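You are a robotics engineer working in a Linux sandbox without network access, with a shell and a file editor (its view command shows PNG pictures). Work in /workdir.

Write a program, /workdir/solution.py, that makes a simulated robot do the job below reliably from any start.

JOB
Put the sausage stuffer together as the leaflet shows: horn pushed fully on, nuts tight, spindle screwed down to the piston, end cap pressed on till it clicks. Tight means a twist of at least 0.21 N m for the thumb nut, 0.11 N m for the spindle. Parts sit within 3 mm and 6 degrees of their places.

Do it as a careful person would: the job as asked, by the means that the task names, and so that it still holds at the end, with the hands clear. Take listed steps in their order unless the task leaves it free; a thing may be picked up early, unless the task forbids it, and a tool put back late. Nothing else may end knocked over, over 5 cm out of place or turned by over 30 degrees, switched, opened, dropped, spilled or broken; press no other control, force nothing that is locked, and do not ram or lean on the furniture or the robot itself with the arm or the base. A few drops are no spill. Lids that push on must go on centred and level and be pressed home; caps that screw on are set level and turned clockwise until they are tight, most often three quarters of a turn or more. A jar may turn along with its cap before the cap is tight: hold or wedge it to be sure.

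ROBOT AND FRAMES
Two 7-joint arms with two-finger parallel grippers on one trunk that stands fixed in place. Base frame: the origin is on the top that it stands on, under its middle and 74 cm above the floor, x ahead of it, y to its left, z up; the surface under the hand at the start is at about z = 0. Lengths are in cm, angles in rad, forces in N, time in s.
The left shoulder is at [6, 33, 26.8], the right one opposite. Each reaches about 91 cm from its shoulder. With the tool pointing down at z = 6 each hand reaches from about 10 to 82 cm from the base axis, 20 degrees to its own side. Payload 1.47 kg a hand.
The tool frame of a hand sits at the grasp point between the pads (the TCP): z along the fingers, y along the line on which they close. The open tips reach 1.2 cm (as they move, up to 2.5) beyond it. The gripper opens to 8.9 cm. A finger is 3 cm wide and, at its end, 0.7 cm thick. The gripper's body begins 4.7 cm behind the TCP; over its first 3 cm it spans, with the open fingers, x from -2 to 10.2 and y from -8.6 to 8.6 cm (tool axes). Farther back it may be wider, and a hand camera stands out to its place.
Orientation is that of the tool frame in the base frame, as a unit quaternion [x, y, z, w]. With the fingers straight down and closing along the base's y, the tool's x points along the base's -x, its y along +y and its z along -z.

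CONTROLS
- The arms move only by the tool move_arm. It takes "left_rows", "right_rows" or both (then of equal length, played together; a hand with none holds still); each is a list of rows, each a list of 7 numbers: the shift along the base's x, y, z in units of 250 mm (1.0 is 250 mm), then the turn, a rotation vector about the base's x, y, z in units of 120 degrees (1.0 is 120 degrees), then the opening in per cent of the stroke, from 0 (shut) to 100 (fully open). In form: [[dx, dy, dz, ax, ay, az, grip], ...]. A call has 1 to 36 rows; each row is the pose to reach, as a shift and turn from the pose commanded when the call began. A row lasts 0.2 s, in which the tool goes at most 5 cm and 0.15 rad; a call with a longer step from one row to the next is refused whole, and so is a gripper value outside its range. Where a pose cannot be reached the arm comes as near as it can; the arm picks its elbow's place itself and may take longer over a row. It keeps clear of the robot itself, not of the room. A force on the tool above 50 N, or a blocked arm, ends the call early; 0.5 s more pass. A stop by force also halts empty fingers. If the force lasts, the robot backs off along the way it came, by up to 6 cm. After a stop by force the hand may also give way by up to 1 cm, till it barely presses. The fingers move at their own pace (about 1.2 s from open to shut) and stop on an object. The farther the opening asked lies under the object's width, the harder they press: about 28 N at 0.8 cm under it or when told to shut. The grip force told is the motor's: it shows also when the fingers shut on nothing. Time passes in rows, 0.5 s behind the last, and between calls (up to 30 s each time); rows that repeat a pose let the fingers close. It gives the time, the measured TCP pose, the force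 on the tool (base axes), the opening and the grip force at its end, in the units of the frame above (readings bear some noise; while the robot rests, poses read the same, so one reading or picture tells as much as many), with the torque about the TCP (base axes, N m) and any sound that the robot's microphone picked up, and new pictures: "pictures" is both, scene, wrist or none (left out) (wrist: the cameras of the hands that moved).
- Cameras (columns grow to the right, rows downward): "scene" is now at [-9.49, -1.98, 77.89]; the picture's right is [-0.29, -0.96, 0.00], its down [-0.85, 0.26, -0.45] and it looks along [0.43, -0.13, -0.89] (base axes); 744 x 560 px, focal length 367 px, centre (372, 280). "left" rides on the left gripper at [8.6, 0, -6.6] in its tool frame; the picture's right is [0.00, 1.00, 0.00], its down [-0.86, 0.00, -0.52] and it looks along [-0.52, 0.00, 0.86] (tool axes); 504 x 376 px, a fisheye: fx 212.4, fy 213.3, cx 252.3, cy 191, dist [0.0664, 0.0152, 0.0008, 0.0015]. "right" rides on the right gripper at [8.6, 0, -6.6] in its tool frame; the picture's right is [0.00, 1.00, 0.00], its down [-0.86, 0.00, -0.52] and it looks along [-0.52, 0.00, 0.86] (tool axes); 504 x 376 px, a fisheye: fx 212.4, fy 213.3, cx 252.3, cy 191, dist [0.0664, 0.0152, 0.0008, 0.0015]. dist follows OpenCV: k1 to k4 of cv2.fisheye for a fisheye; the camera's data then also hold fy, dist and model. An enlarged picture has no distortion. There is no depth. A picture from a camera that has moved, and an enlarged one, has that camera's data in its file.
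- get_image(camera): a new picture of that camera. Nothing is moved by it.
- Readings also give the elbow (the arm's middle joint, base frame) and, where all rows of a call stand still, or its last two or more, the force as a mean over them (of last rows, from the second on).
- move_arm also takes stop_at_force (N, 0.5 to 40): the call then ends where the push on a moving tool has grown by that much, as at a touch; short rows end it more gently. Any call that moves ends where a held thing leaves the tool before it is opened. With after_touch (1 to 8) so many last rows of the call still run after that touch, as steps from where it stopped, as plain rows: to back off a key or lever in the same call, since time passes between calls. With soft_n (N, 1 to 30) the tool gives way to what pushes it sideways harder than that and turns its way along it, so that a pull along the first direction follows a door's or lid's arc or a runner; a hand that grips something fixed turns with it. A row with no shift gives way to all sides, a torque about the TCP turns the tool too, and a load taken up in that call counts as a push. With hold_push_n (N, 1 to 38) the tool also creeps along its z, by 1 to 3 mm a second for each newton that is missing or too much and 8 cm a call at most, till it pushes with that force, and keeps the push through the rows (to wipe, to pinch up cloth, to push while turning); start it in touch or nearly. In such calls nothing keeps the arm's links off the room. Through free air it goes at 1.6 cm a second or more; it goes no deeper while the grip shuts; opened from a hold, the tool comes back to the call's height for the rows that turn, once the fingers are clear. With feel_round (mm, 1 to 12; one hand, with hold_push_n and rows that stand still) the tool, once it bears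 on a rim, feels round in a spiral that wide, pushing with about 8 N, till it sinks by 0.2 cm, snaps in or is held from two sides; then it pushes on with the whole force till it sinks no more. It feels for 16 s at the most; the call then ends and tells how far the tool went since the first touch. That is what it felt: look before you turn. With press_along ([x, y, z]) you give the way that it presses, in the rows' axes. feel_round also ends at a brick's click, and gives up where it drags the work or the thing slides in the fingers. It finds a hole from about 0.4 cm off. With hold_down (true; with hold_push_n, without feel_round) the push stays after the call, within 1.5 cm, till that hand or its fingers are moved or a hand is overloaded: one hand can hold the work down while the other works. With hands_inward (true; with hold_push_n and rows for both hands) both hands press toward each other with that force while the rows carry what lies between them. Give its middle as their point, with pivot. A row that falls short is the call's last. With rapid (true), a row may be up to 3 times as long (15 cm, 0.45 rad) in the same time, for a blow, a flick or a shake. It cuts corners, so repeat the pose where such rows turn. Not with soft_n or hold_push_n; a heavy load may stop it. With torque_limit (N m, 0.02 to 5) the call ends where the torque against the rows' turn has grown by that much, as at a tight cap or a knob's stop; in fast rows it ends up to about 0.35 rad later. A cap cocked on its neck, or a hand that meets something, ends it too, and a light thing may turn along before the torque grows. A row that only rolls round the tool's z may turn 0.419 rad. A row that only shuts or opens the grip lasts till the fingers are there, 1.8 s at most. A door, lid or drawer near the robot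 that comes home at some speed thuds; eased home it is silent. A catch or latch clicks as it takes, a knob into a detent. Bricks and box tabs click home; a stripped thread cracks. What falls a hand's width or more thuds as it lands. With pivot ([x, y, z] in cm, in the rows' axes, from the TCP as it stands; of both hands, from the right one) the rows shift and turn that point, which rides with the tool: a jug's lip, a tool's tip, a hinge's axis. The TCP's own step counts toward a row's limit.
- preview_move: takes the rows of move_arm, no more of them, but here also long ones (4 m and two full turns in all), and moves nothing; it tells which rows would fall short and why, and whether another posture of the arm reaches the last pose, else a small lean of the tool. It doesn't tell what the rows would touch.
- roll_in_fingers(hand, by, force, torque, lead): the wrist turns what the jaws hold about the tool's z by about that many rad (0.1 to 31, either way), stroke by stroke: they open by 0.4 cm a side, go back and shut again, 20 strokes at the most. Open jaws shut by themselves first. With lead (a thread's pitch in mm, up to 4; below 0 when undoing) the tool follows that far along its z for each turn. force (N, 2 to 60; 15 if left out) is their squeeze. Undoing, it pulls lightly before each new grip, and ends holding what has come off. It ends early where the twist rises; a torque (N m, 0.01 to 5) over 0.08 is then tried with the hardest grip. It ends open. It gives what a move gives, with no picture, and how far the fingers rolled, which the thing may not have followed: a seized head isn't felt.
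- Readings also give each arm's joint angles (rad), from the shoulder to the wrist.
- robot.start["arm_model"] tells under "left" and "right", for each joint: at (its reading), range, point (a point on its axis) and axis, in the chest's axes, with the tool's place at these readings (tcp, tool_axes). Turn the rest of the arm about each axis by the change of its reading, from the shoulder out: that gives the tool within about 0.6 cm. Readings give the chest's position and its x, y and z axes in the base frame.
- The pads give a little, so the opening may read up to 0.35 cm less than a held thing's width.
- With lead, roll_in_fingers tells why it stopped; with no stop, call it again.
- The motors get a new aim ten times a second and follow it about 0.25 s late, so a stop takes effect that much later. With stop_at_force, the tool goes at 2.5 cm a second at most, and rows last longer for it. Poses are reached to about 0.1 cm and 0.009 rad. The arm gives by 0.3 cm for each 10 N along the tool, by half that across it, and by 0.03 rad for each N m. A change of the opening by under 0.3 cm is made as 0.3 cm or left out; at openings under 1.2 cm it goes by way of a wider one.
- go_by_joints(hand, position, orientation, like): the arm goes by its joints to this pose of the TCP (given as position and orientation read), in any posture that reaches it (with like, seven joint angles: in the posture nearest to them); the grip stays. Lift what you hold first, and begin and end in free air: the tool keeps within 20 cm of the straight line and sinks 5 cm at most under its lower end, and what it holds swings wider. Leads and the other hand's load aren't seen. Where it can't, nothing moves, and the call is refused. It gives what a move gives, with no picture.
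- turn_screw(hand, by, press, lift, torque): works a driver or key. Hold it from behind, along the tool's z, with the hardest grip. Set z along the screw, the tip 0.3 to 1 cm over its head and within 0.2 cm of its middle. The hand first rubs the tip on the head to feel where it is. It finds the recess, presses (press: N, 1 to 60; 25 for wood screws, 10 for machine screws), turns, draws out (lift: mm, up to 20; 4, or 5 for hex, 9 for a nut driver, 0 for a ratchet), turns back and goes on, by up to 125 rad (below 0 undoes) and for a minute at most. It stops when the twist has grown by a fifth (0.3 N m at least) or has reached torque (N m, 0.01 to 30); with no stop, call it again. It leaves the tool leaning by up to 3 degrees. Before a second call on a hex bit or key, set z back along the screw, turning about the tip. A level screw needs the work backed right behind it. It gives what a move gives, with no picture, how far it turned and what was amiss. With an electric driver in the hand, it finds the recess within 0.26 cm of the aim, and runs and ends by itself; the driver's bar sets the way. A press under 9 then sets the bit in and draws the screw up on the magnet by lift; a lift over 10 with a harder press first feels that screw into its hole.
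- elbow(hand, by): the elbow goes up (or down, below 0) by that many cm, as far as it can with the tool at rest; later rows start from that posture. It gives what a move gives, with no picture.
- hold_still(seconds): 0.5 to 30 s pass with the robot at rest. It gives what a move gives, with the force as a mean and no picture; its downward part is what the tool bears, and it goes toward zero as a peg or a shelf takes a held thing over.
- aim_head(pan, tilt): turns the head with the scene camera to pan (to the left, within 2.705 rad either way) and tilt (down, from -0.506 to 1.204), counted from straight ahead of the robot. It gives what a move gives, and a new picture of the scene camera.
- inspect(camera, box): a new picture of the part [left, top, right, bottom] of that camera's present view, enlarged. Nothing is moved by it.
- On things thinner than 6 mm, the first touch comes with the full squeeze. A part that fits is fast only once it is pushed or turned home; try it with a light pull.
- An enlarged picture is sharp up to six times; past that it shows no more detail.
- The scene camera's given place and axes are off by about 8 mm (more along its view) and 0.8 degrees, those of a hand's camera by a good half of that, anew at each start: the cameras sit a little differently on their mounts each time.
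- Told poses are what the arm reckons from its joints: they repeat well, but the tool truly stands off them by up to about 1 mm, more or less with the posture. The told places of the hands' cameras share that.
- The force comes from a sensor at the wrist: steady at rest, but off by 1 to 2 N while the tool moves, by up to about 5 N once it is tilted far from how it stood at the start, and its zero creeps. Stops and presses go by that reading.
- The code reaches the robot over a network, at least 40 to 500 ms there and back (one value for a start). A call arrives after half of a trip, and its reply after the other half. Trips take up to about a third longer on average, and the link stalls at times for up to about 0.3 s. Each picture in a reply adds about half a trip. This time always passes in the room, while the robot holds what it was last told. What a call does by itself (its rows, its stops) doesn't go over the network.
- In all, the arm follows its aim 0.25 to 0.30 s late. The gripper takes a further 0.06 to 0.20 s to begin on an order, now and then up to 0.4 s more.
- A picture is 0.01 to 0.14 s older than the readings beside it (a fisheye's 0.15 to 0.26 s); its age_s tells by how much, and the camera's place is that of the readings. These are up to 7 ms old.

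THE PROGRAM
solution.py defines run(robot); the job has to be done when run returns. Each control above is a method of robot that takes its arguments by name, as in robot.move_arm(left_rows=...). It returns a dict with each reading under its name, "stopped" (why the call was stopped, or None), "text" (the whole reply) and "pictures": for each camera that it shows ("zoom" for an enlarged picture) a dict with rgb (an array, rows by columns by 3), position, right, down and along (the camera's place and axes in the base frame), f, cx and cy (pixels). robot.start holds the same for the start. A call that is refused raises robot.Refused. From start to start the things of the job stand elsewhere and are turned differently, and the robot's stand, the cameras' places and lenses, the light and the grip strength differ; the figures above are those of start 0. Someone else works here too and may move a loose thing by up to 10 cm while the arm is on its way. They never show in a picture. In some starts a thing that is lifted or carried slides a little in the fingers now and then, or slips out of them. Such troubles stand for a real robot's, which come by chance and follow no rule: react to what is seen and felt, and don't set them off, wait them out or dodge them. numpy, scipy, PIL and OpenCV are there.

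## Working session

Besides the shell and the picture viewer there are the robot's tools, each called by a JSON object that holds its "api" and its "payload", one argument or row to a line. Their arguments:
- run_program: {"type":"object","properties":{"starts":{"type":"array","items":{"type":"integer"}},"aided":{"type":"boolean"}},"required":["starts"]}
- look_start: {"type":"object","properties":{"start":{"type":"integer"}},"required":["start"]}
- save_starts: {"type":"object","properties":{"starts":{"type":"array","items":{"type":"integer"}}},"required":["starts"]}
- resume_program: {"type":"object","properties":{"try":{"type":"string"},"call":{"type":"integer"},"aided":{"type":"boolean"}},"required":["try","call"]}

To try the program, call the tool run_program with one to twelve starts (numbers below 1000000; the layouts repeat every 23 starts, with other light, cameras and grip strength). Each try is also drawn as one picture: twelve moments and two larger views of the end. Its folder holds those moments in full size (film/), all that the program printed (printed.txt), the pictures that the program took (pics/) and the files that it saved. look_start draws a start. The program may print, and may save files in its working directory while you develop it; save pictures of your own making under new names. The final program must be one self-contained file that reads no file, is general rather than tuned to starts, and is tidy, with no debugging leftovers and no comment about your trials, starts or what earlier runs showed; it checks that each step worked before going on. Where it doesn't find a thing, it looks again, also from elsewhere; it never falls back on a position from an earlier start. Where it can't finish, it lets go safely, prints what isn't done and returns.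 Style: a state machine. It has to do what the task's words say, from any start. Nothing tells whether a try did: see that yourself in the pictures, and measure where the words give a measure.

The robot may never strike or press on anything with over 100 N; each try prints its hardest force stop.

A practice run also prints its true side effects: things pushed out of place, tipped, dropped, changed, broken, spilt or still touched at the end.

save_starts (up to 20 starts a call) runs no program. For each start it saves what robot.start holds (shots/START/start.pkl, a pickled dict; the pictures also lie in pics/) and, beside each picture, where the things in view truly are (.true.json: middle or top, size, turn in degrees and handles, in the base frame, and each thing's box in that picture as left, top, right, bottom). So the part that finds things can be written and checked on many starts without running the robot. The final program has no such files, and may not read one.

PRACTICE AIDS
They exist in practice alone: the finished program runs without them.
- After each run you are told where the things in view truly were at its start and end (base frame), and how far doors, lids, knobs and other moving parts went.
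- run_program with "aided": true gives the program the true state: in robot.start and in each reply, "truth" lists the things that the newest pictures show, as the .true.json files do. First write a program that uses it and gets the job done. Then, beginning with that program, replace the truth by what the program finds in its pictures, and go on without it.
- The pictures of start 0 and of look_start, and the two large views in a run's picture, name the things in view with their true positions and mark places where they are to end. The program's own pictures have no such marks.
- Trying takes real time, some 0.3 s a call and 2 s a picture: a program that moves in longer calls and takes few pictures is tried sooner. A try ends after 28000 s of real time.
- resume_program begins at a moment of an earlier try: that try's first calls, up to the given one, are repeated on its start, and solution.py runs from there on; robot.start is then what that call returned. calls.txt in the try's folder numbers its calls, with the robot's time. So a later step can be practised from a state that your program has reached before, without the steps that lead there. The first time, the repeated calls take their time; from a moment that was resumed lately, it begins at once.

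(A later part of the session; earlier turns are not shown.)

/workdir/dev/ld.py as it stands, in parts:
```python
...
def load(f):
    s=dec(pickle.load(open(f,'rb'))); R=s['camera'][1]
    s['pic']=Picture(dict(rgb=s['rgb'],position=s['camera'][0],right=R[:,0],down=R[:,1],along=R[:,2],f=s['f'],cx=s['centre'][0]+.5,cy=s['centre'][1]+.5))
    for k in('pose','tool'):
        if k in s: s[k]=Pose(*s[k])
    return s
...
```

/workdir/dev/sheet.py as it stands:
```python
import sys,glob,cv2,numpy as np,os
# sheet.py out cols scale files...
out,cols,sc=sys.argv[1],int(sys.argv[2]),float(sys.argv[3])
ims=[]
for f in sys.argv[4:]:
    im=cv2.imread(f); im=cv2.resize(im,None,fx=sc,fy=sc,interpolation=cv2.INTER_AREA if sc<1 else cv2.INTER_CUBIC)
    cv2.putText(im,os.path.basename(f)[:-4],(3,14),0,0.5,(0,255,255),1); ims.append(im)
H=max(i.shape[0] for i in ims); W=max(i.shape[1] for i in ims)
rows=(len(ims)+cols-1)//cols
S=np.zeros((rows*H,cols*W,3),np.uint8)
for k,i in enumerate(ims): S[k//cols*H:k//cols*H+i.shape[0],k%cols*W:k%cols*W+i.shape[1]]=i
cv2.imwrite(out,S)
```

```bash
cd /workdir && cat src/c_parts.py
```

```text
# --------------------------------------------------------------------- parts
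# Each part's frame lies on its axis at its underside; the horn's lies in its middle, with y toward its socket.

def rectangle(half_x, half_y):
    return [(-half_x, -half_y), (half_x, -half_y), (half_x, half_y), (-half_x, half_y)]


def hexagon(radius):
    return [tuple(radius * heading(k * PI / 3)[:2]) for k in range(6)]


def dots(radius, z, count=8):
    return circle(radius, z, count=count)[0]


def lying(z):
    """A frame at this height whose z runs along -y."""
    return Pose((0, 0, z), turn(vec(PI / 2, 0, 0)))


PLATE_TOP, SHOULDER, STUD_TOP = 1.8, 13.0, 15.8
POST_X, AXIS_Y, DISH_Y = 5.8, 4.5, -6.3
SPOUT_Z, SPOUT_END = 4.2, 6.42
HORN_DROOP = 0.092      # as it lies on the table
POSTS = [Pose((x, AXIS_Y, 0)) for x in (-POST_X, POST_X)]

BASE = Shape(
    [polygon(rectangle(7.97, 9.465), PLATE_TOP, 20), circle(3.205, PLATE_TOP, 0, AXIS_Y),
     circle(2.51, PLATE_TOP, 0, DISH_Y)]
    + [edge for post in POSTS for edge in (moved(post, circle(0.8, SHOULDER, count=24)),
                                           moved(post, circle(0.29, STUD_TOP, count=12)),
                                           Flank(0.4, SHOULDER + 0.3, 0.4, 15.2, post, 6))],
    [box((-8, 8), (-9.5, 9.5), (0, PLATE_TOP)), box((1, 1.7), (0.5, 1.1), (0, 6)), box((-1.7, -1), (0.5, 1.1), (0, 6))]
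    + [solid for post in POSTS for solid in placed(post, [drum(0.8, 0, SHOULDER), drum(0.4, 0, 15.4),
                                                          drum(0.29, 0, STUD_TOP)])],
    2 * PI, red=list(product((-7.2, -4, 4, 7.2), (-8.7, -3, 1.5, 8.7), [PLATE_TOP])))
DISH = Shape([circle(2.6, 2.2), circle(2.3, 2.2), circle(2.2, 0)], [drum(2.2, 0, 2.2), drum(2.6, 2.0, 2.2)],
             light=dots(2.1, 2.2, 12))
BARREL = Shape([circle(3.0, 10, count=28), circle(2.82, 10, count=20), circle(2.7, 9.85, count=20),
                Flank(3.0, 1, 3.0, 9, count=5), Flank(0.8, 3.3, 0.8, 6.1, lying(SPOUT_Z), 32)]
               + [moved(lying(SPOUT_Z), circle(radius, out, count=20))
                  for radius, out in ((0.54, SPOUT_END), (0.65, SPOUT_END), (0.8, 6.2))],
               [drum(3.0, 0, 9.8)] + placed(lying(SPOUT_Z), [drum(0.8, 0, 6.2), drum(0.62, 0, SPOUT_END)]),
               2 * PI, [circle(3.0, 0), Flank(3.0, 0, 3.0, 10, count=20)],
               meat=dots(1.1, 9.85), light=line((0, -3.8, 5), (0, -6.4, 5), 5)[0])
BARREL.core = Shape([circle(3.0, 10, count=28), circle(2.7, 9.85, count=20)], [drum(3.0, 0, 9.8)], meat=dots(1.9, 9.85))
HORN = Shape([Flank(1.3, -4.1, 1.3, -1.6, lying(0)), Flank(1.3, -1.6, 0.775, 0.1, lying(0), 6),
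              Flank(0.775, 0.1, 0.775, 4.1, lying(0), 12), moved(lying(0), circle(1.3, -4.1, count=24)),
              moved(lying(0), circle(0.775, 4.1, count=20))],
             placed(lying(0), [drum(1.29, -4.1, -1.6), drum(1.0, -1.6, -0.7), drum(0.765, -4.1, 4.1)]),
             2 * PI, light=[*product((-0.65, 0.65), (2, 3.6), [1.15]), *product([0], (-0.5, -2, -3.6), [0.8])])
PISTON = Shape([circle(2.64, 1.2), circle(0.8, 4.2, count=16), circle(0.9, 4.1, count=24), Flank(0.9, 1.6, 0.9, 4.0)],
               [drum(2.64, 0, 1.2), drum(0.9, 0, 4.1), drum(0.8, 0, 4.2)], sides=[circle(2.64, 0)],
               light=dots(2.1, 1.2, 12))
CROSSBAR = Shape([line((-7.5, y, 1.2), (7.5, y, 1.2), 24) for y in (-1.59, 1.59)]
                 + [line((x, -1.59, 1.2), (x, 1.59, 1.2), 10) for x in (-7.5, 7.5)]
                 + [circle(0.62, 1.1, count=16)] + [circle(0.43, 1.1, x, count=16) for x in (-POST_X, POST_X)],
                 [box((-7.5, 7.5), (-1.6, 1.6), (0, 1.1))], PI, red=list(product((-7, -3, 3, 7), (-1.1, 1.1), [1.2])))
NUT = Shape([circle(1.48, 1.4, count=61), circle(0.427, 1.4, count=24)], [drum(1.48, 0.5, 1.4), drum(0.8, 0, 0.5)],
            sides=[circle(1.48, 0.5, count=61), Flank(1.48, 0.5, 1.48, 1.4, count=5), circle(0.8, 0, count=30),
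                   Flank(0.8, 0, 0.8, 0.5, count=3), circle(0.48, 0, count=24)], brass=dots(1.05, 1.4))
SPINDLE = Shape([circle(1.38, 8.8, count=61), Flank(0.4, 10.7, 0.4, 11.4, count=5), circle(0.3, 11.6, count=16),
                 Flank(0.6, 8.9, 0.6, 9.5, count=4), Flank(0.58, 0.2, 0.58, 7.4, count=14), circle(0.58, 0.12)],
                [drum(1.38, 7.6, 8.8), drum(0.58, 0.1, 9.6), drum(0.48, 0.1, 10.6), drum(0.39, 0.1, 11.5)],
                sides=[circle(1.38, 7.6), Flank(0.58, 0.2, 0.58, 7.4, count=25)], light=dots(1.0, 8.8))
HEX = Shape([line((*corner, 9.6), (*corner, 10.5), 10) for corner in hexagon(0.57)] + [polygon(hexagon(0.57), 9.6, 5)],
            [drum(0.47, 9.0, 10.6), drum(0.39, 9.0, 11.5)])
RING = Shape([circle(1.3, 0.8), circle(0.643, 0.8, count=24)], [drum(1.3, 0, 0.8)],
             sides=[circle(1.3, 0), Flank(1.3, 0, 1.3, 0.8, count=5)], brass=dots(0.97, 0.8))
KNOB = Pose((6.4, 0, 0))
CRANK = Shape([circle(1.3, 1.0), polygon(hexagon(0.61), 1.0, 4), Flank(0.93, 0.8, 1.14, 3.8, KNOB),
               moved(KNOB, circle(0.8, 4.4, count=16)), moved(KNOB, circle(1.15, 4.0, count=24))]
              + [line((1.3, y, 0.65), (5.3, y, 0.65)) for y in (-0.69, 0.69)],
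              [drum(1.3, 0, 1.0), box((0, 7.3), (-0.69, 0.69), (0.1, 0.65))]
              + placed(KNOB, [drum(0.93, 0.7, 4.1), drum(1.08, 3, 4.0)]),
              2 * PI, [circle(1.3, 0), Flank(1.3, 0, 1.3, 1.0, count=4), Flank(0.93, 0.8, 1.14, 3.8, KNOB, 15)]
              + [line((1.3, y, z), (7.3, y, z), 20) for y in (-0.69, 0.69) for z in (0.1, 0.7)],
              black=KNOB @ dots(0.6, 4.2), light=np.r_[dots(0.95, 1.0, 6), line((1, 0, 0.65), (5.5, 0, 0.65), 3)[0]])
CAP_TOP = 1.8
CAP = Shape([Flank(1.1, 0.1, 1.1, 1.3, count=5), Brow(1.1, 1.4), circle(1.1, 0.0)],
            [drum(1.1, 0, 1.5), drum(0.4, 0, 1.7)], black=dots(0.7, 1.5))

ON_REST = {"horn": Pose((-3.0, 0.1, 2.67)), "spindle": Pose((3.5, 0, 0.8))}
REST = Shape([polygon(rectangle(6, 5), 0.8, 12), moved(Pose((3.5, 0, 0)), polygon(rectangle(1.8, 1.8), 3.2, 6))],
             [box((-6, 6), (-5, 5), (0, 0.8)), box((1.7, 5.3), (-1.8, 1.8), (0, 3.2))]
             + [box(x, y, (0, 2.5)) for x, y in (((-5.15, -4.4), (2.45, 3.25)), ((-1.6, -0.85), (2.45, 3.25)),
                                                 ((-5.15, -3.85), (-3.45, -2.65)), ((-2.15, -0.85), (-3.45, -2.65)))],
             wood=list(product((-5.7, -0.3, 0.7, 5.7), (-4.5, -1, 4.5), [0.8])))
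LEAFLET_FACE = Pose((0, -1.98, 13.25), turn(vec(PI / 3, 0, 0)))
LEAFLET = Shape([moved(LEAFLET_FACE, polygon(rectangle(21, 15.3), 0, 30))],
                placed(LEAFLET_FACE, [box((-21, 21), (-15.3, 15.3), (-7, 0))]) + [box((-21, 21), (3, 9.7), (0, 15))],
                2 * PI, light=LEAFLET_FACE @ np.r_[line((-23, -14.3, 0), (23, -14.3, 0), 6)[0],
                                                   list(product((-20, 20), (-14, -11, -8), [0]))],
                wood=np.r_[line((-23, -11.3, 0), (23, -11.3, 0), 6)[0],
                           list(product((-22.5, 22.5), (-9.5, -8, -6), [0]))])
TABLE_HALF = 39.0, 60.0
TABLE = Shape([polygon(rectangle(*TABLE_HALF), 0, 60)], [])

SHAPES = {"base": BASE, "dish": DISH, "barrel": BARREL, "horn": HORN, "piston": PISTON, "crossbar": CROSSBAR,
          "first nut": NUT, "second nut": NUT, "spindle": SPINDLE, "ring": RING, "crank": CRANK, "cap": CAP,
          "rest": REST, "leaflet": LEAFLET}


def ridge(spread, *heights):
    """Marks for a round part that lies on its side."""
    return list(product([0], (-spread, 0, spread), heights))


NUT_FALLS = [Fallen(NUT, PI / 2, [(0.95 * UP, 3.0), (0.7 * UP, 1.4, "along")], brass=ridge(0.8, 0.7, 1.2)),
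             Fallen(NUT, PI, [(0.95 * UP, 3.0)], brass=dots(1.1, 0.9))]
FALLS = {
    "dish": [Fallen(DISH, 1.4, [(1.1 * UP, 4.4), (1.1 * UP, 2.2, "along")], light=ridge(1.2, 0.4, 1.6)),
             Fallen(DISH, PI, [(1.1 * UP, 4.4)], light=dots(1.7, 0))],
    "barrel": [Fallen(BARREL, PI / 2, [(7 * UP, 6.0), (8.5 * UP, 6.0)], side,
                      light=np.r_[line((0, 0, 0), (0, 0, 10), 6)[0], line((0, -3, 4.2), (0, -7, 4.2), 3)[0]])
               for side in np.linspace(-0.37, PI + 0.37, 13)],      # it can roll till its spout touches down
    "horn": [Fallen(HORN, HORN_DROOP, [], -PI / 2,
                    light=list(product((-0.6, 0.6), (2, 3.6), [0])) + [(0, y, 0) for y in (-0.5, -2, -3.6)])],
    "piston": [Fallen(PISTON, tilt, [(3 * UP, 1.8), (0.6 * UP, 5.28)],
                      light=ridge(1.5, 0.6) + [(0, 0, 2.8), (0, 0, 3.6)]) for tilt in (PI / 2, 2.11)],
    "crossbar": [Fallen(CROSSBAR, PI / 2, [(vec(x, 0, 0.6), 1.2, "along") for x in (0, -3.5, 3.5)], PI / 2,
                        red=[(x, 0, 0.6) for x in (-7, -4, -1.5, 1.5, 4, 7)])],
    "first nut": NUT_FALLS, "second nut": NUT_FALLS,
    "spindle": [Fallen(SPINDLE, 1.465, [(8.2 * UP, 2.8), (5 * UP, 1.2)],
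                       light=ridge(0.7, 8.2) + [(0, 0, z) for z in (4.5, 6, 9.8)])],
    "ring": [Fallen(RING, PI / 2, [(0.4 * UP, 2.6), (0.4 * UP, 0.8, "along")], brass=ridge(0.7, 0.25, 0.55))],
    "crank": [Fallen(CRANK, 1.47, [(KNOB @ (2.6 * UP), 2.2), (vec(3.2, 0, 0.4), 0.6, "along")], side,
                     black=KNOB @ list(product((-0.4, 0.4), [0], (2, 3.4))),
                     light=[(x, 0, 0.4) for x in (-0.6, 0, 0.6, 2.5)]) for side in (-PI / 2, PI / 2)],
    "cap": [Fallen(CAP, PI / 2, [(0.8 * UP, 2.2), (0.9 * UP, 1.8, "along")], black=ridge(0.5, 0.4, 1.2)),
            Fallen(CAP, PI, [(0.8 * UP, 2.2)], black=dots(0.7, 0.5))],
}


# --------------------------------------------------------------------- steps

STROKE = 8.88


def finger_reach(opening):
    """How far the finger tips stand beyond the TCP; they swing on 5.5 cm links."""
    return np.sqrt(5.5 ** 2 - (opening / 2 - 0.89) ** 2) - 3.0


def spins(count):
    return [Pose.flat(0, 0, 0, 2 * PI * k / count) for k in range(count)]


LEANS = (0, -0.2, 0.2, -0.35, 0.35, -0.5, 0.5, -0.65, 0.65, -0.8, 0.8)
ALL_ROUND = np.arange(24) * PI / 12


@dataclass(eq=False)
class Grip:
    """A place where a part can be held: the point between the finger tips, and the part's width there."""
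    tips: tuple
    width: float
    yaws: tuple = (0, PI / 12)    # directions of the hand, besides the turns that leave the part the same
    corner: float = 0.8           # a leaning hand takes the part this far toward the pads' lower corner
    slack: float = 1.4            # how much wider the fingers open to let it go
    shut: float = 0.0
    leans: tuple = LEANS
    penalty: float = 0.0

    @property
    def gape(self):
        """The opening with which the hand goes over the part."""
        return min(self.width + 1.4, STROKE)

    @property
    def loose(self):
        return min(self.width + self.slack, STROKE)

    def grasps(self, leans):
        """Tool poses in the part's frame."""
        return [tool_down(self.tips + (1.5 - self.corner) * abs(np.sin(lean)) * UP, yaw, lean)
                @ Pose((-self.corner * np.sign(lean), 0, -finger_reach(self.width)))
                for lean, yaw in product(leans, self.yaws)]


@dataclass(eq=False)
class Rescue(Grip):
    """A grip on a part that lies in the pose `lies`. The pads are centred on the point, as far as the table lets
    them."""
    lies: Pose = Pose()

    def grasps(self, leans):
        point, tools = self.lies @ self.tips, []
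        for lean, yaw in product(leans, self.yaws):
            slope = abs(np.sin(lean))
            aside = np.clip(1.5 - (point[2] - 0.6) / max(slope, 0.01), 0, 0.9)
            bottom = point[2] - 0.5 * np.cos(lean) - (1.5 - aside) * slope
            tool = tool_down(point + max(0.15 - bottom, 0) * UP, yaw, lean)
            tools.append(self.lies.inverse() @ tool @ Pose((-aside * np.sign(lean), 0, 0.5 - finger_reach(self.width))))
        return tools


def rescues(fallen):
    return [Rescue(point, width, fallen.side + PI / 2 * len(along) + vec(0, PI), lies=fallen.lies,
                   leans=LEANS[:3] if along else LEANS + (-0.95, 0.95), penalty=4 * len(along))
            for point, width, *along in fallen.holds]


RESCUES = {name: [grip for fallen in falls for grip in rescues(fallen)] for name, falls in FALLS.items()}


@dataclass(eq=False)
class Step:
    """How one part goes on. Distances "short" of the seat are counted along `back`, in the part's frame."""
    name: str
    partners: tuple           # what it goes on; the seat is given in the frame of the first
    seat: tuple
    entry: float              # this far short it first meets its partner
    standoff: float           # from this far short the hand looks at both
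    grip: Grip                # how it is held to be put on
    spare: tuple = ()         # other grips by which it can be picked up
    alike: list = field(default_factory=lambda: spins(12))    # turns that leave it the same
    leans: tuple = (0,)       # leans of the hand with which it can be put on
    back: tuple = (0, 0, 1)
    aside: float = 0.0        # how far along y it is held aside for the look at its partner
    play: float = 0.0         # how far it can shift sideways in its seat
    wobble: float = 0.005     # how far it can roll between the pads
    push: float = 10.0        # the force with which it goes on
    click: float = 0.0        # the force on its top that then makes it click
    pitch: float = 0.0        # of its thread, which takes it down the last `travel` cm
    travel: float = 0.0
    torque: float = 0.0
    lies: tuple = (0, 0, 0)   # the turn with which it lies on the table
    relay: float = 9.0        # the cost of laying it down to take it anew
    hangs: Pose = Pose()      # how it hangs in its seat until the next part clamps it
    braced: bool = False      # whether it is a push fit, for which the other hand has to hold the barrel

    @property
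    def shape(self):
        return SHAPES[self.name]


NUT_STEP = dict(partners=("base", "crossbar"), entry=1.6, standoff=5.6, grip=Grip((0, 0, 0.3), 3.0),
                pitch=0.125, travel=0.8, torque=0.33)
STEPS = [
    Step("dish", ("base",), (0, DISH_Y, 1.0), entry=0.9, standoff=12, grip=Grip((0, 0, 1.1), 5.2, shut=4.6),
         play=0.3, wobble=0.12, push=5),
    Step("barrel", ("base",), (0, AXIS_Y, 1.0), entry=5.2, standoff=12, grip=Grip((0, 0, 8.0), 6.0, ALL_ROUND[:13]),
         spare=(Grip((0, 0, 8.0), 6.0, ALL_ROUND[13:]),),
         alike=spins(1), play=0.25, push=8),
    Step("horn", ("barrel",), (0, -8.2, SPOUT_Z), entry=2.3, standoff=5.4,
         grip=Grip((0, 1.7, -0.9), 2.6, (PI / 2,), corner=0, slack=0.8),
         spare=(Grip((0, 0, -0.5), 8.2, (0, PI), corner=0),)
         + tuple(Grip((0, 0.55, -0.9), 2.56, (side * PI / 2,), corner=0, leans=side * vec(0, -0.2, -0.35, -0.5),
                      penalty=8) for side in (-1, 1))
         + tuple(Grip((0, y, -0.5), width, (-PI / 2, PI / 2), corner=0, leans=LEANS[:5], penalty=16)
                 for y, width in ((3.4, 2.6), (-1.2, 1.55), (-3.2, 1.55))),
         alike=[Pose(R=turn(vec(0, roll, 0))) for roll in (0, -0.35, 0.35, -0.6, 0.6)], leans=LEANS[:5],
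         back=(0, -1, 0), play=0.25, push=36, braced=True, lies=(HORN_DROOP, 0, 0)),
    Step("piston", ("barrel",), (0, 0, 6.8), entry=3.2, standoff=8.5, grip=Grip((0, 0, 2.9), 1.8, slack=0.8)),
    Step("crossbar", ("base",), (0, AXIS_Y, SHOULDER), entry=2.8, standoff=6.8, grip=Grip((0, 0, 0.2), 3.2, (0,)),
         spare=tuple(Grip((x, 0, 0.2), 3.2, (0,), penalty=0.7 * abs(x)) for x in (-3, 3, -5.5, 5.5)),
         alike=spins(2), aside=6.0, push=12),
    Step("first nut", seat=(POST_X, AXIS_Y, 14.2), **NUT_STEP),
    Step("second nut", seat=(-POST_X, AXIS_Y, 14.2), **NUT_STEP),
    Step("spindle", ("crossbar",), (0, 0, -0.8), entry=2.0, standoff=5.0,
         grip=Grip((0, 0, 6.7), 2.8, (0, PI / 6), corner=0), alike=spins(6), leans=LEANS,
         pitch=0.175, travel=1.0, torque=0.22, lies=(0, 1.465, 0), relay=40),
    Step("ring", ("spindle",), (0, 0, 8.8), entry=2.8, standoff=6.8, grip=Grip((0, 0, 0.2), 2.6)),
    Step("crank", ("spindle", "ring"), (0, 0, 9.6), entry=2.0, standoff=6.0, grip=Grip((0, 0, 0.2), 2.32, (0, PI)),
         spare=(Grip(KNOB @ (1.8 * UP), 2.25, ALL_ROUND[::2], penalty=4.5),),
         alike=spins(1), aside=3.5, hangs=Pose((0, 0, 0.19), turn(vec(0, 0.15, 0)))),
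    Step("cap", ("spindle", "crank"), (0, 0, 10.6), entry=1.0, standoff=5.0, grip=Grip((0, 0, 0.3), 2.2), click=38),
]

# Closed fingers on the rear half of the barrel's rim, in the barrel's frame.
BRACES = [tool_down(2.6 * heading(side) + 10.1 * UP, side + skew + PI * (lean > 0), lean)
          @ Pose((0, 0, -finger_reach(0)))
          for side in np.radians(range(15, 166, 25))
          for skew, lean in product((0, -0.6, 0.6), (0.25, 0.5, 0.75, -0.3, -0.6))]
```

View /workdir/runs/043_start164/film.png

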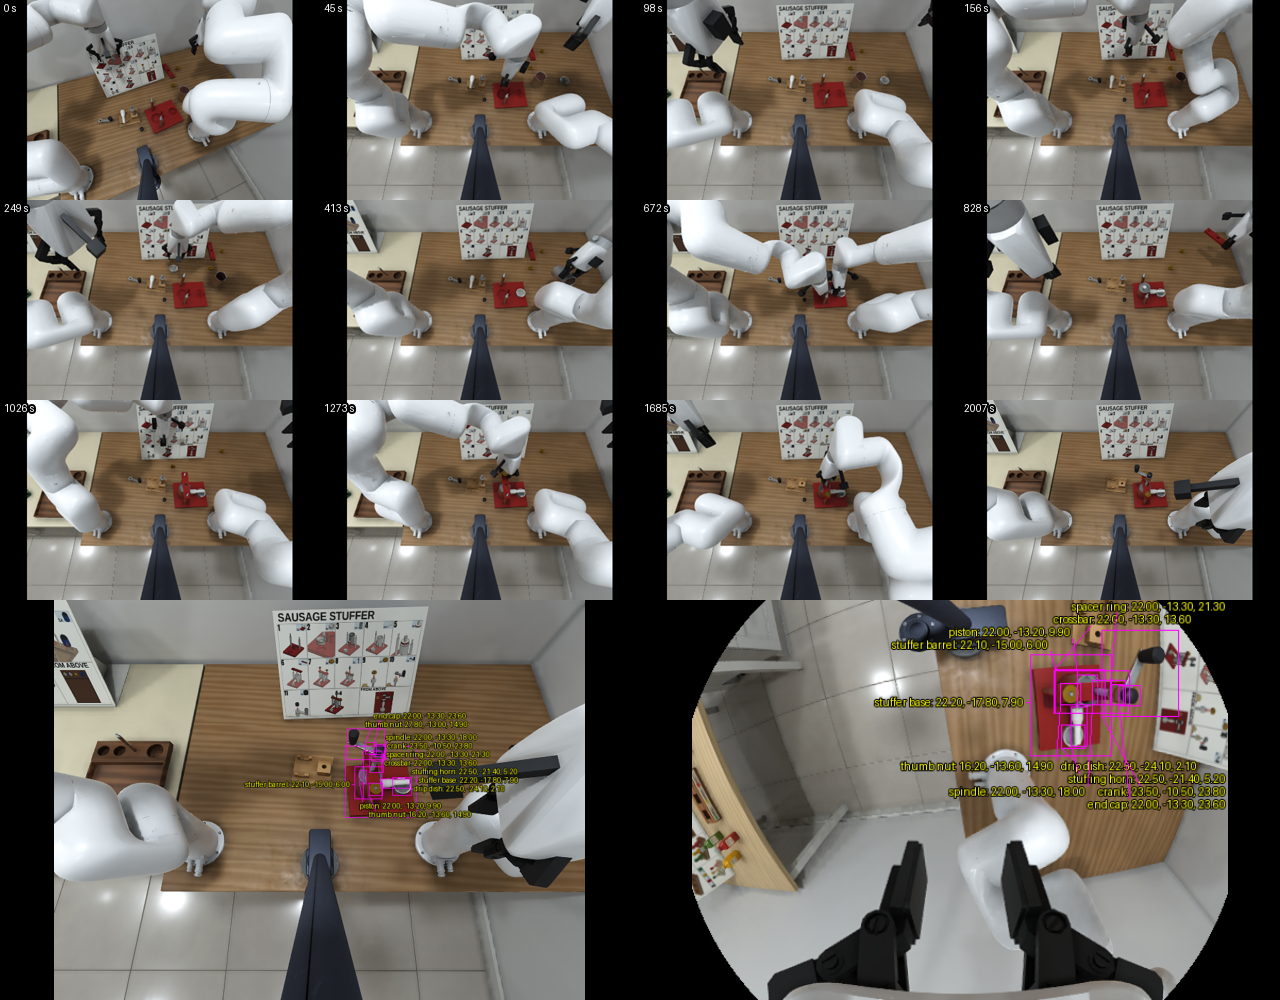

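```bash
cd /workdir && wc -l runs/043_start164/calls.txt && tail -150 runs/043_start164/calls.txt | cut -c1-220
```

```text
847 runs/043_start164/calls.txt
698 1619.6 s move_arm
699 1620.8 s move_arm
700 1685.1 s roll_in_fingers
701 1686.5 s hold_still
702 1686.9 s inspect
703 1688.4 s move_arm
704 1689.7 s move_arm
705 1691.0 s move_arm
706 1753.2 s roll_in_fingers
707 1754.6 s hold_still
708 1755.0 s inspect
709 1756.5 s move_arm
710 1791.1 s roll_in_fingers
711 1792.4 s hold_still
712 1792.7 s inspect
713 1794.0 s move_arm
714 1795.5 s move_arm
715 1795.8 s inspect
716 1796.3 s inspect
717 1799.4 s move_arm
718 1801.2 s go_by_joints
719 1802.9 s go_by_joints
720 1804.8 s go_by_joints
721 1806.7 s go_by_joints
722 1808.0 s hold_still
723 1808.2 s inspect
724 1813.6 s move_arm
725 1813.9 s inspect
726 1816.5 s move_arm
727 1818.2 s move_arm
728 1820.5 s move_arm
729 1823.5 s move_arm
730 1825.8 s move_arm
731 1826.9 s go_by_joints
732 1828.0 s move_arm
733 1829.5 s move_arm
734 1829.9 s inspect
735 1830.4 s inspect
736 1832.5 s move_arm
737 1833.7 s move_arm
738 1838.0 s move_arm
739 1839.3 s hold_still
740 1839.6 s inspect
741 1841.7 s move_arm
742 1843.2 s move_arm
743 1843.5 s inspect
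744 1845.3 s move_arm
745 1846.8 s go_by_joints
746 1849.5 s go_by_joints
747 1852.8 s go_by_joints
748 1855.4 s go_by_joints
749 1856.7 s hold_still
750 1857.1 s inspect
751 1863.2 s move_arm
752 1863.5 s inspect
753 1866.8 s move_arm
754 1868.2 s move_arm
755 1870.5 s move_arm
756 1874.3 s move_arm
757 1877.9 s move_arm
758 1879.1 s go_by_joints
759 1880.1 s move_arm
760 1881.7 s move_arm
761 1882.0 s inspect
762 1882.6 s inspect
763 1885.5 s move_arm
764 1886.9 s move_arm
765 1890.4 s move_arm
766 1891.7 s hold_still
767 1892.0 s inspect
768 1894.1 s move_arm
769 1895.6 s move_arm
770 1895.9 s inspect
771 1897.6 s move_arm
772 1899.8 s go_by_joints
773 1901.7 s go_by_joints
774 1903.0 s go_by_joints
775 1904.3 s hold_still
776 1904.6 s inspect
777 1910.0 s move_arm
778 1910.2 s inspect
779 1912.9 s move_arm
780 1914.6 s move_arm
781 1916.9 s move_arm
782 1918.3 s move_arm
783 1920.6 s move_arm
784 1921.7 s go_by_joints
785 1923.3 s move_arm
786 1924.5 s move_arm
787 1926.0 s move_arm
788 1926.4 s inspect
789 1926.9 s inspect
790 1929.3 s move_arm
791 1930.5 s move_arm
792 1932.5 s move_arm
793 1933.8 s move_arm
794 1935.0 s move_arm
795 1936.3 s move_arm
796 1937.6 s move_arm
797 1938.9 s move_arm
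798 1940.1 s move_arm
799 1941.3 s move_arm
800 1942.6 s move_arm
801 1943.9 s move_arm
802 1945.2 s move_arm
803 1946.4 s move_arm
804 1947.7 s move_arm
805 1948.9 s move_arm
806 1950.4 s move_arm
807 1951.7 s hold_still
808 1952.1 s inspect
809 1953.8 s move_arm
810 1955.0 s move_arm
811 1956.7 s move_arm
812 1958.0 s move_arm
813 1959.3 s move_arm
814 1960.6 s move_arm
815 1963.0 s move_arm
816 1964.3 s move_arm
817 1965.5 s move_arm
818 1966.7 s move_arm
819 1968.0 s move_arm
820 1969.3 s move_arm
821 1970.6 s move_arm
822 1971.9 s move_arm
823 1973.1 s move_arm
824 1974.4 s move_arm
825 1975.7 s move_arm
826 1976.9 s move_arm
827 1978.2 s move_arm
828 1979.5 s move_arm
829 1980.8 s move_arm
830 1982.0 s move_arm
831 1983.5 s move_arm
832 1984.8 s move_arm
833 1986.0 s move_arm
834 1987.5 s move_arm
835 1988.7 s move_arm
836 1990.0 s move_arm
837 1991.2 s move_arm
838 1992.5 s move_arm
839 1993.8 s move_arm
840 1995.0 s move_arm
841 1996.3 s move_arm
842 1999.0 s move_arm
843 2000.2 s move_arm
844 2001.9 s move_arm
845 2003.3 s move_arm
846 2003.7 s inspect
847 2006.5 s go_by_joints
```

```bash
cd /workdir && ls runs/043_start164/pics | tail -60 | tr '\n' ' '; ls runs/043_start164/film
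```

```text
732_zoom.json 732_zoom.png 735_zoom.json 735_zoom.png 739_zoom.json 739_zoom.png 741_zoom.json 741_zoom.png 750_zoom.json 750_zoom.png 751_zoom.json 751_zoom.png 758_zoom.json 758_zoom.png 764_zoom.json 764_zoom.png 770_zoom.json 770_zoom.png 775_zoom.json 775_zoom.png 778_zoom.json 778_zoom.png 779_zoom.json 779_zoom.png 786_zoom.json 786_zoom.png 788_zoom.json 788_zoom.png 797_zoom.json 797_zoom.png 798_zoom.json 798_zoom.png 803_zoom.json 803_zoom.png 806_zoom.json 806_zoom.png 813_zoom.json 813_zoom.png 815_zoom.json 815_zoom.png 824_zoom.json 824_zoom.png 825_zoom.json 825_zoom.png 831_zoom.json 831_zoom.png 834_zoom.json 834_zoom.png 840_zoom.json 840_zoom.png 842_zoom.json 842_zoom.png 852_zoom.json 852_zoom.png 853_zoom.json 853_zoom.png 872_zoom.json 872_zoom.png 911_zoom.json 911_zoom.png 00_0s.png
01_45s.png
02_98s.png
03_156s.png
04_249s.png
05_413s.png
06_672s.png
07_828s.png
08_1026s.png
09_1273s.png
10_1685s.png
11_2007s.png
```

```bash
cd /workdir && python - <<'E'
import json,glob,os
for f in sorted(glob.glob('runs/043_start164/pics/*_zoom.json'),key=lambda s:int(os.path.basename(s).split('_')[0]))[-26:]:
    d=json.load(open(f)); print(os.path.basename(f), {k:(v if not isinstance(v,list) else [round(x,2) for x in v]) for k,v in d.items() if k in('position','right','f','time')})
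E
python dev/sheet.py pics/s.png 4 0.6 $(for n in 775 778 779 786 788 797 798 803 806 813 815 824 825 831 834 852; do echo runs/043_start164/pics/${n}_zoom.png; done)
```

```text
750_zoom.json {'position': [30.45, -12.5, 33.11], 'right': [0.07, -1.0, 0.02], 'f': 544.4}
751_zoom.json {'position': [30.45, -12.5, 33.11], 'right': [0.07, -1.0, 0.02], 'f': 681.0}
758_zoom.json {'position': [30.45, -12.82, 29.17], 'right': [0.04, -1.0, 0.02], 'f': 583.0}
764_zoom.json {'position': [13.84, -16.43, 28.37], 'right': [-0.36, 0.93, 0.0], 'f': 492.6}
770_zoom.json {'position': [13.75, -16.36, 27.91], 'right': [-0.35, 0.94, 0.0], 'f': 494.3}
775_zoom.json {'position': [30.63, -14.2, 27.85], 'right': [-0.11, -0.99, 0.0], 'f': 498.5}
778_zoom.json {'position': [30.6, -14.21, 32.86], 'right': [-0.11, -0.99, 0.0], 'f': 942.0}
779_zoom.json {'position': [30.6, -14.22, 32.84], 'right': [-0.11, -0.99, 0.0], 'f': 1880.1}
786_zoom.json {'position': [26.98, -19.46, 22.49], 'right': [-0.5, 0.86, -0.0], 'f': 1564.1}
788_zoom.json {'position': [26.9, -19.44, 12.94], 'right': [-0.5, 0.86, -0.0], 'f': 1676.3}
797_zoom.json {'position': [14.52, -17.76, 36.54], 'right': [-0.51, 0.86, -0.01], 'f': 1512.3}
798_zoom.json {'position': [14.51, -17.77, 36.54], 'right': [-0.51, 0.86, -0.01], 'f': 1710.8}
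803_zoom.json {'position': [14.19, -17.72, 30.11], 'right': [-0.51, 0.86, -0.01], 'f': 1492.5}
806_zoom.json {'position': [14.18, -17.63, 34.81], 'right': [-0.5, 0.86, -0.01], 'f': 1868.6}
813_zoom.json {'position': [35.82, 26.64, 22.42], 'right': [0.94, -0.33, 0.0], 'f': 825.9}
815_zoom.json {'position': [35.98, 26.71, 12.99], 'right': [0.95, -0.32, -0.0], 'f': 700.9}
824_zoom.json {'position': [14.6, -19.22, 37.16], 'right': [-0.88, 0.48, 0.0], 'f': 586.0}
825_zoom.json {'position': [14.6, -19.22, 37.16], 'right': [-0.88, 0.48, 0.0], 'f': 1695.0}
831_zoom.json {'position': [17.74, -20.77, 31.14], 'right': [-0.88, 0.48, -0.0], 'f': 588.3}
834_zoom.json {'position': [17.72, -20.74, 35.85], 'right': [-0.88, 0.48, -0.0], 'f': 733.0}
840_zoom.json {'position': [11.48, -7.11, 22.6], 'right': [-0.5, 0.86, -0.01], 'f': 1634.2}
842_zoom.json {'position': [11.47, -7.13, 13.02], 'right': [-0.5, 0.86, -0.0], 'f': 1788.0}
852_zoom.json {'position': [14.38, -17.76, 37.34], 'right': [-0.51, 0.86, 0.0], 'f': 1594.2}
853_zoom.json {'position': [14.38, -17.76, 37.34], 'right': [-0.51, 0.86, 0.0], 'f': 1304.6}
872_zoom.json {'position': [14.56, -17.93, 32.47], 'right': [-0.53, 0.85, 0.01], 'f': 1655.0}
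911_zoom.json {'position': [14.36, -17.93, 40.65], 'right': [-0.53, 0.85, 0.0], 'f': 1880.1}
```

View /workdir/pics/s.png

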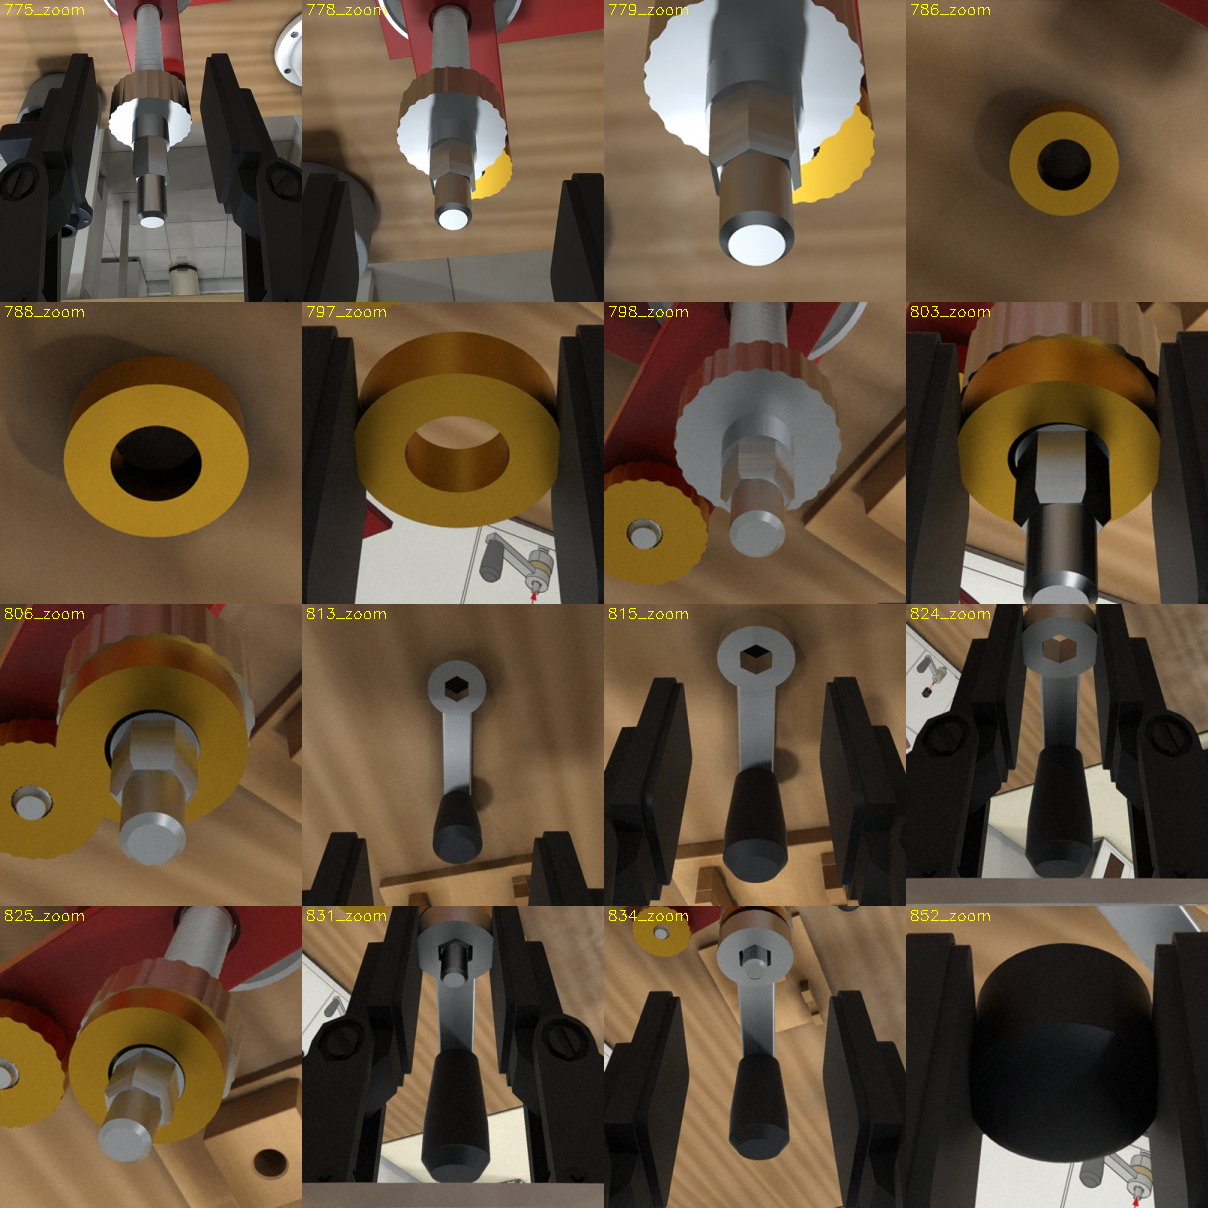

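```bash
cd /workdir && cat src/a_geometry.py | sed -n 1,131p
```

```text
"""Puts the sausage stuffer together in the leaflet's order.

The head's camera finds the things by their colours and outlines. The hands' cameras, calibrated on the stuffer's
base, measure each part where it lies, in the fingers and on its seat. `Job` is the state machine that takes one
part after the other to its seat, and that recovers when a part has been moved, has slid or has fallen.
Lengths are in cm, angles in rad, forces in N.
"""
from dataclasses import dataclass, field
from itertools import product

import cv2
import numpy as np
from scipy.spatial import ConvexHull
from scipy.spatial.transform import Rotation

PI = np.pi
UP = np.array([0.0, 0.0, 1.0])
HANDS = ("left", "right")


# ------------------------------------------------------------------ geometry

def vec(*values):
    return np.array(values, float)


def unit(v):
    return v / np.maximum(np.linalg.norm(v, axis=-1, keepdims=True), 1e-12)


def wrap(angle, period=2 * PI):
    return (angle + period / 2) % period - period / 2


def turn(rotvec):
    return Rotation.from_rotvec(rotvec).as_matrix()


def turn_of(matrix):
    return Rotation.from_matrix(matrix).as_rotvec()


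def heading(angle):
    return vec(np.cos(angle), np.sin(angle), 0)


def level_grid(xs, ys, z=0.0):
    return np.stack(np.broadcast_arrays(xs[:, None], ys[None], z), -1).astype(float)


class Pose:
    """A place and an attitude; `a @ b` is pose or points b, given in a's frame."""

    def __init__(self, p=(0, 0, 0), R=None):
        self.p = np.array(p, float)
        self.R = np.eye(3) if R is None else R

    @classmethod
    def flat(cls, x, y, z=0.0, yaw=0.0):
        return cls((x, y, z), turn(yaw * UP))

    def __matmul__(self, other):
        if isinstance(other, Pose):
            return Pose(self.p + self.R @ other.p, self.R @ other.R)
        return np.asarray(other, float) @ self.R.T + self.p

    def inverse(self):
        return Pose(-self.R.T @ self.p, self.R.T)

    def shifted(self, shift):
        return Pose(self.p + shift, self.R)

    def nudged(self, step):
        """Shifted by step[:3] and turned by step[3:], both in its own axes."""
        return self @ Pose(step[:3], turn(step[3:]))

    @property
    def yaw(self):
        return np.arctan2(self.R[1, 0] - self.R[0, 1], self.R[0, 0] + self.R[1, 1])

    @property
    def tilt(self):
        return np.arccos(np.clip(self.R[2, 2], -1, 1))


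def tool_down(p, yaw, lean=0.0):
    """Fingers down, camera looking toward `yaw`; `lean` swings the fingers that way."""
    return Pose(p, turn(yaw * UP) @ turn(vec(0, -lean, 0)) @ np.diag([-1.0, 1.0, -1.0]))


def tool_lean(tool):
    return PI - tool.tilt


def tool_yaw(tool):
    return np.arctan2(-tool.R[0, 1], tool.R[1, 1])


class Solids:
    """Upright boxes and cylinders, each in a pose, that tell their distance to points."""

    def __init__(self, items):
        self.items = list(items)
        self.centre = np.array([pose.p for pose, _, _ in self.items]).reshape(-1, 3)
        self.axes = np.array([pose.R for pose, _, _ in self.items]).reshape(-1, 3, 3)
        self.half = np.array([half for _, half, _ in self.items], float).reshape(-1, 3)
        self.radius = np.array([radius for _, _, radius in self.items], float)

    def distance(self, points):
        best = np.full(points.shape[:-1], 99.0)
        for centre, axes, half, radius in zip(self.centre, self.axes, self.half, self.radius):
            q = np.abs((points - centre) @ axes) - half
            x, y, z = q[..., 0], q[..., 1], q[..., 2]
            side = np.hypot(np.maximum(x, 0), np.maximum(y, 0)) + np.minimum(np.maximum(x, y), 0) - radius
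            gap = np.hypot(np.maximum(side, 0), np.maximum(z, 0)) + np.minimum(np.maximum(side, z), 0)
            best = np.minimum(best, gap)
        return best


def box(x, y, z):
    """A solid spanning these (low, high) ranges."""
    spans = np.array([x, y, z], float)
    return Pose(spans.mean(1)), (spans[:, 1] - spans[:, 0]) / 2, 0.0


def drum(radius, z0, z1, x=0.0, y=0.0):
    return Pose((x, y, (z0 + z1) / 2)), vec(0, 0, (z1 - z0) / 2), radius


def placed(pose, solids):
    return [(pose @ own, half, radius) for own, half, radius in solids]
```

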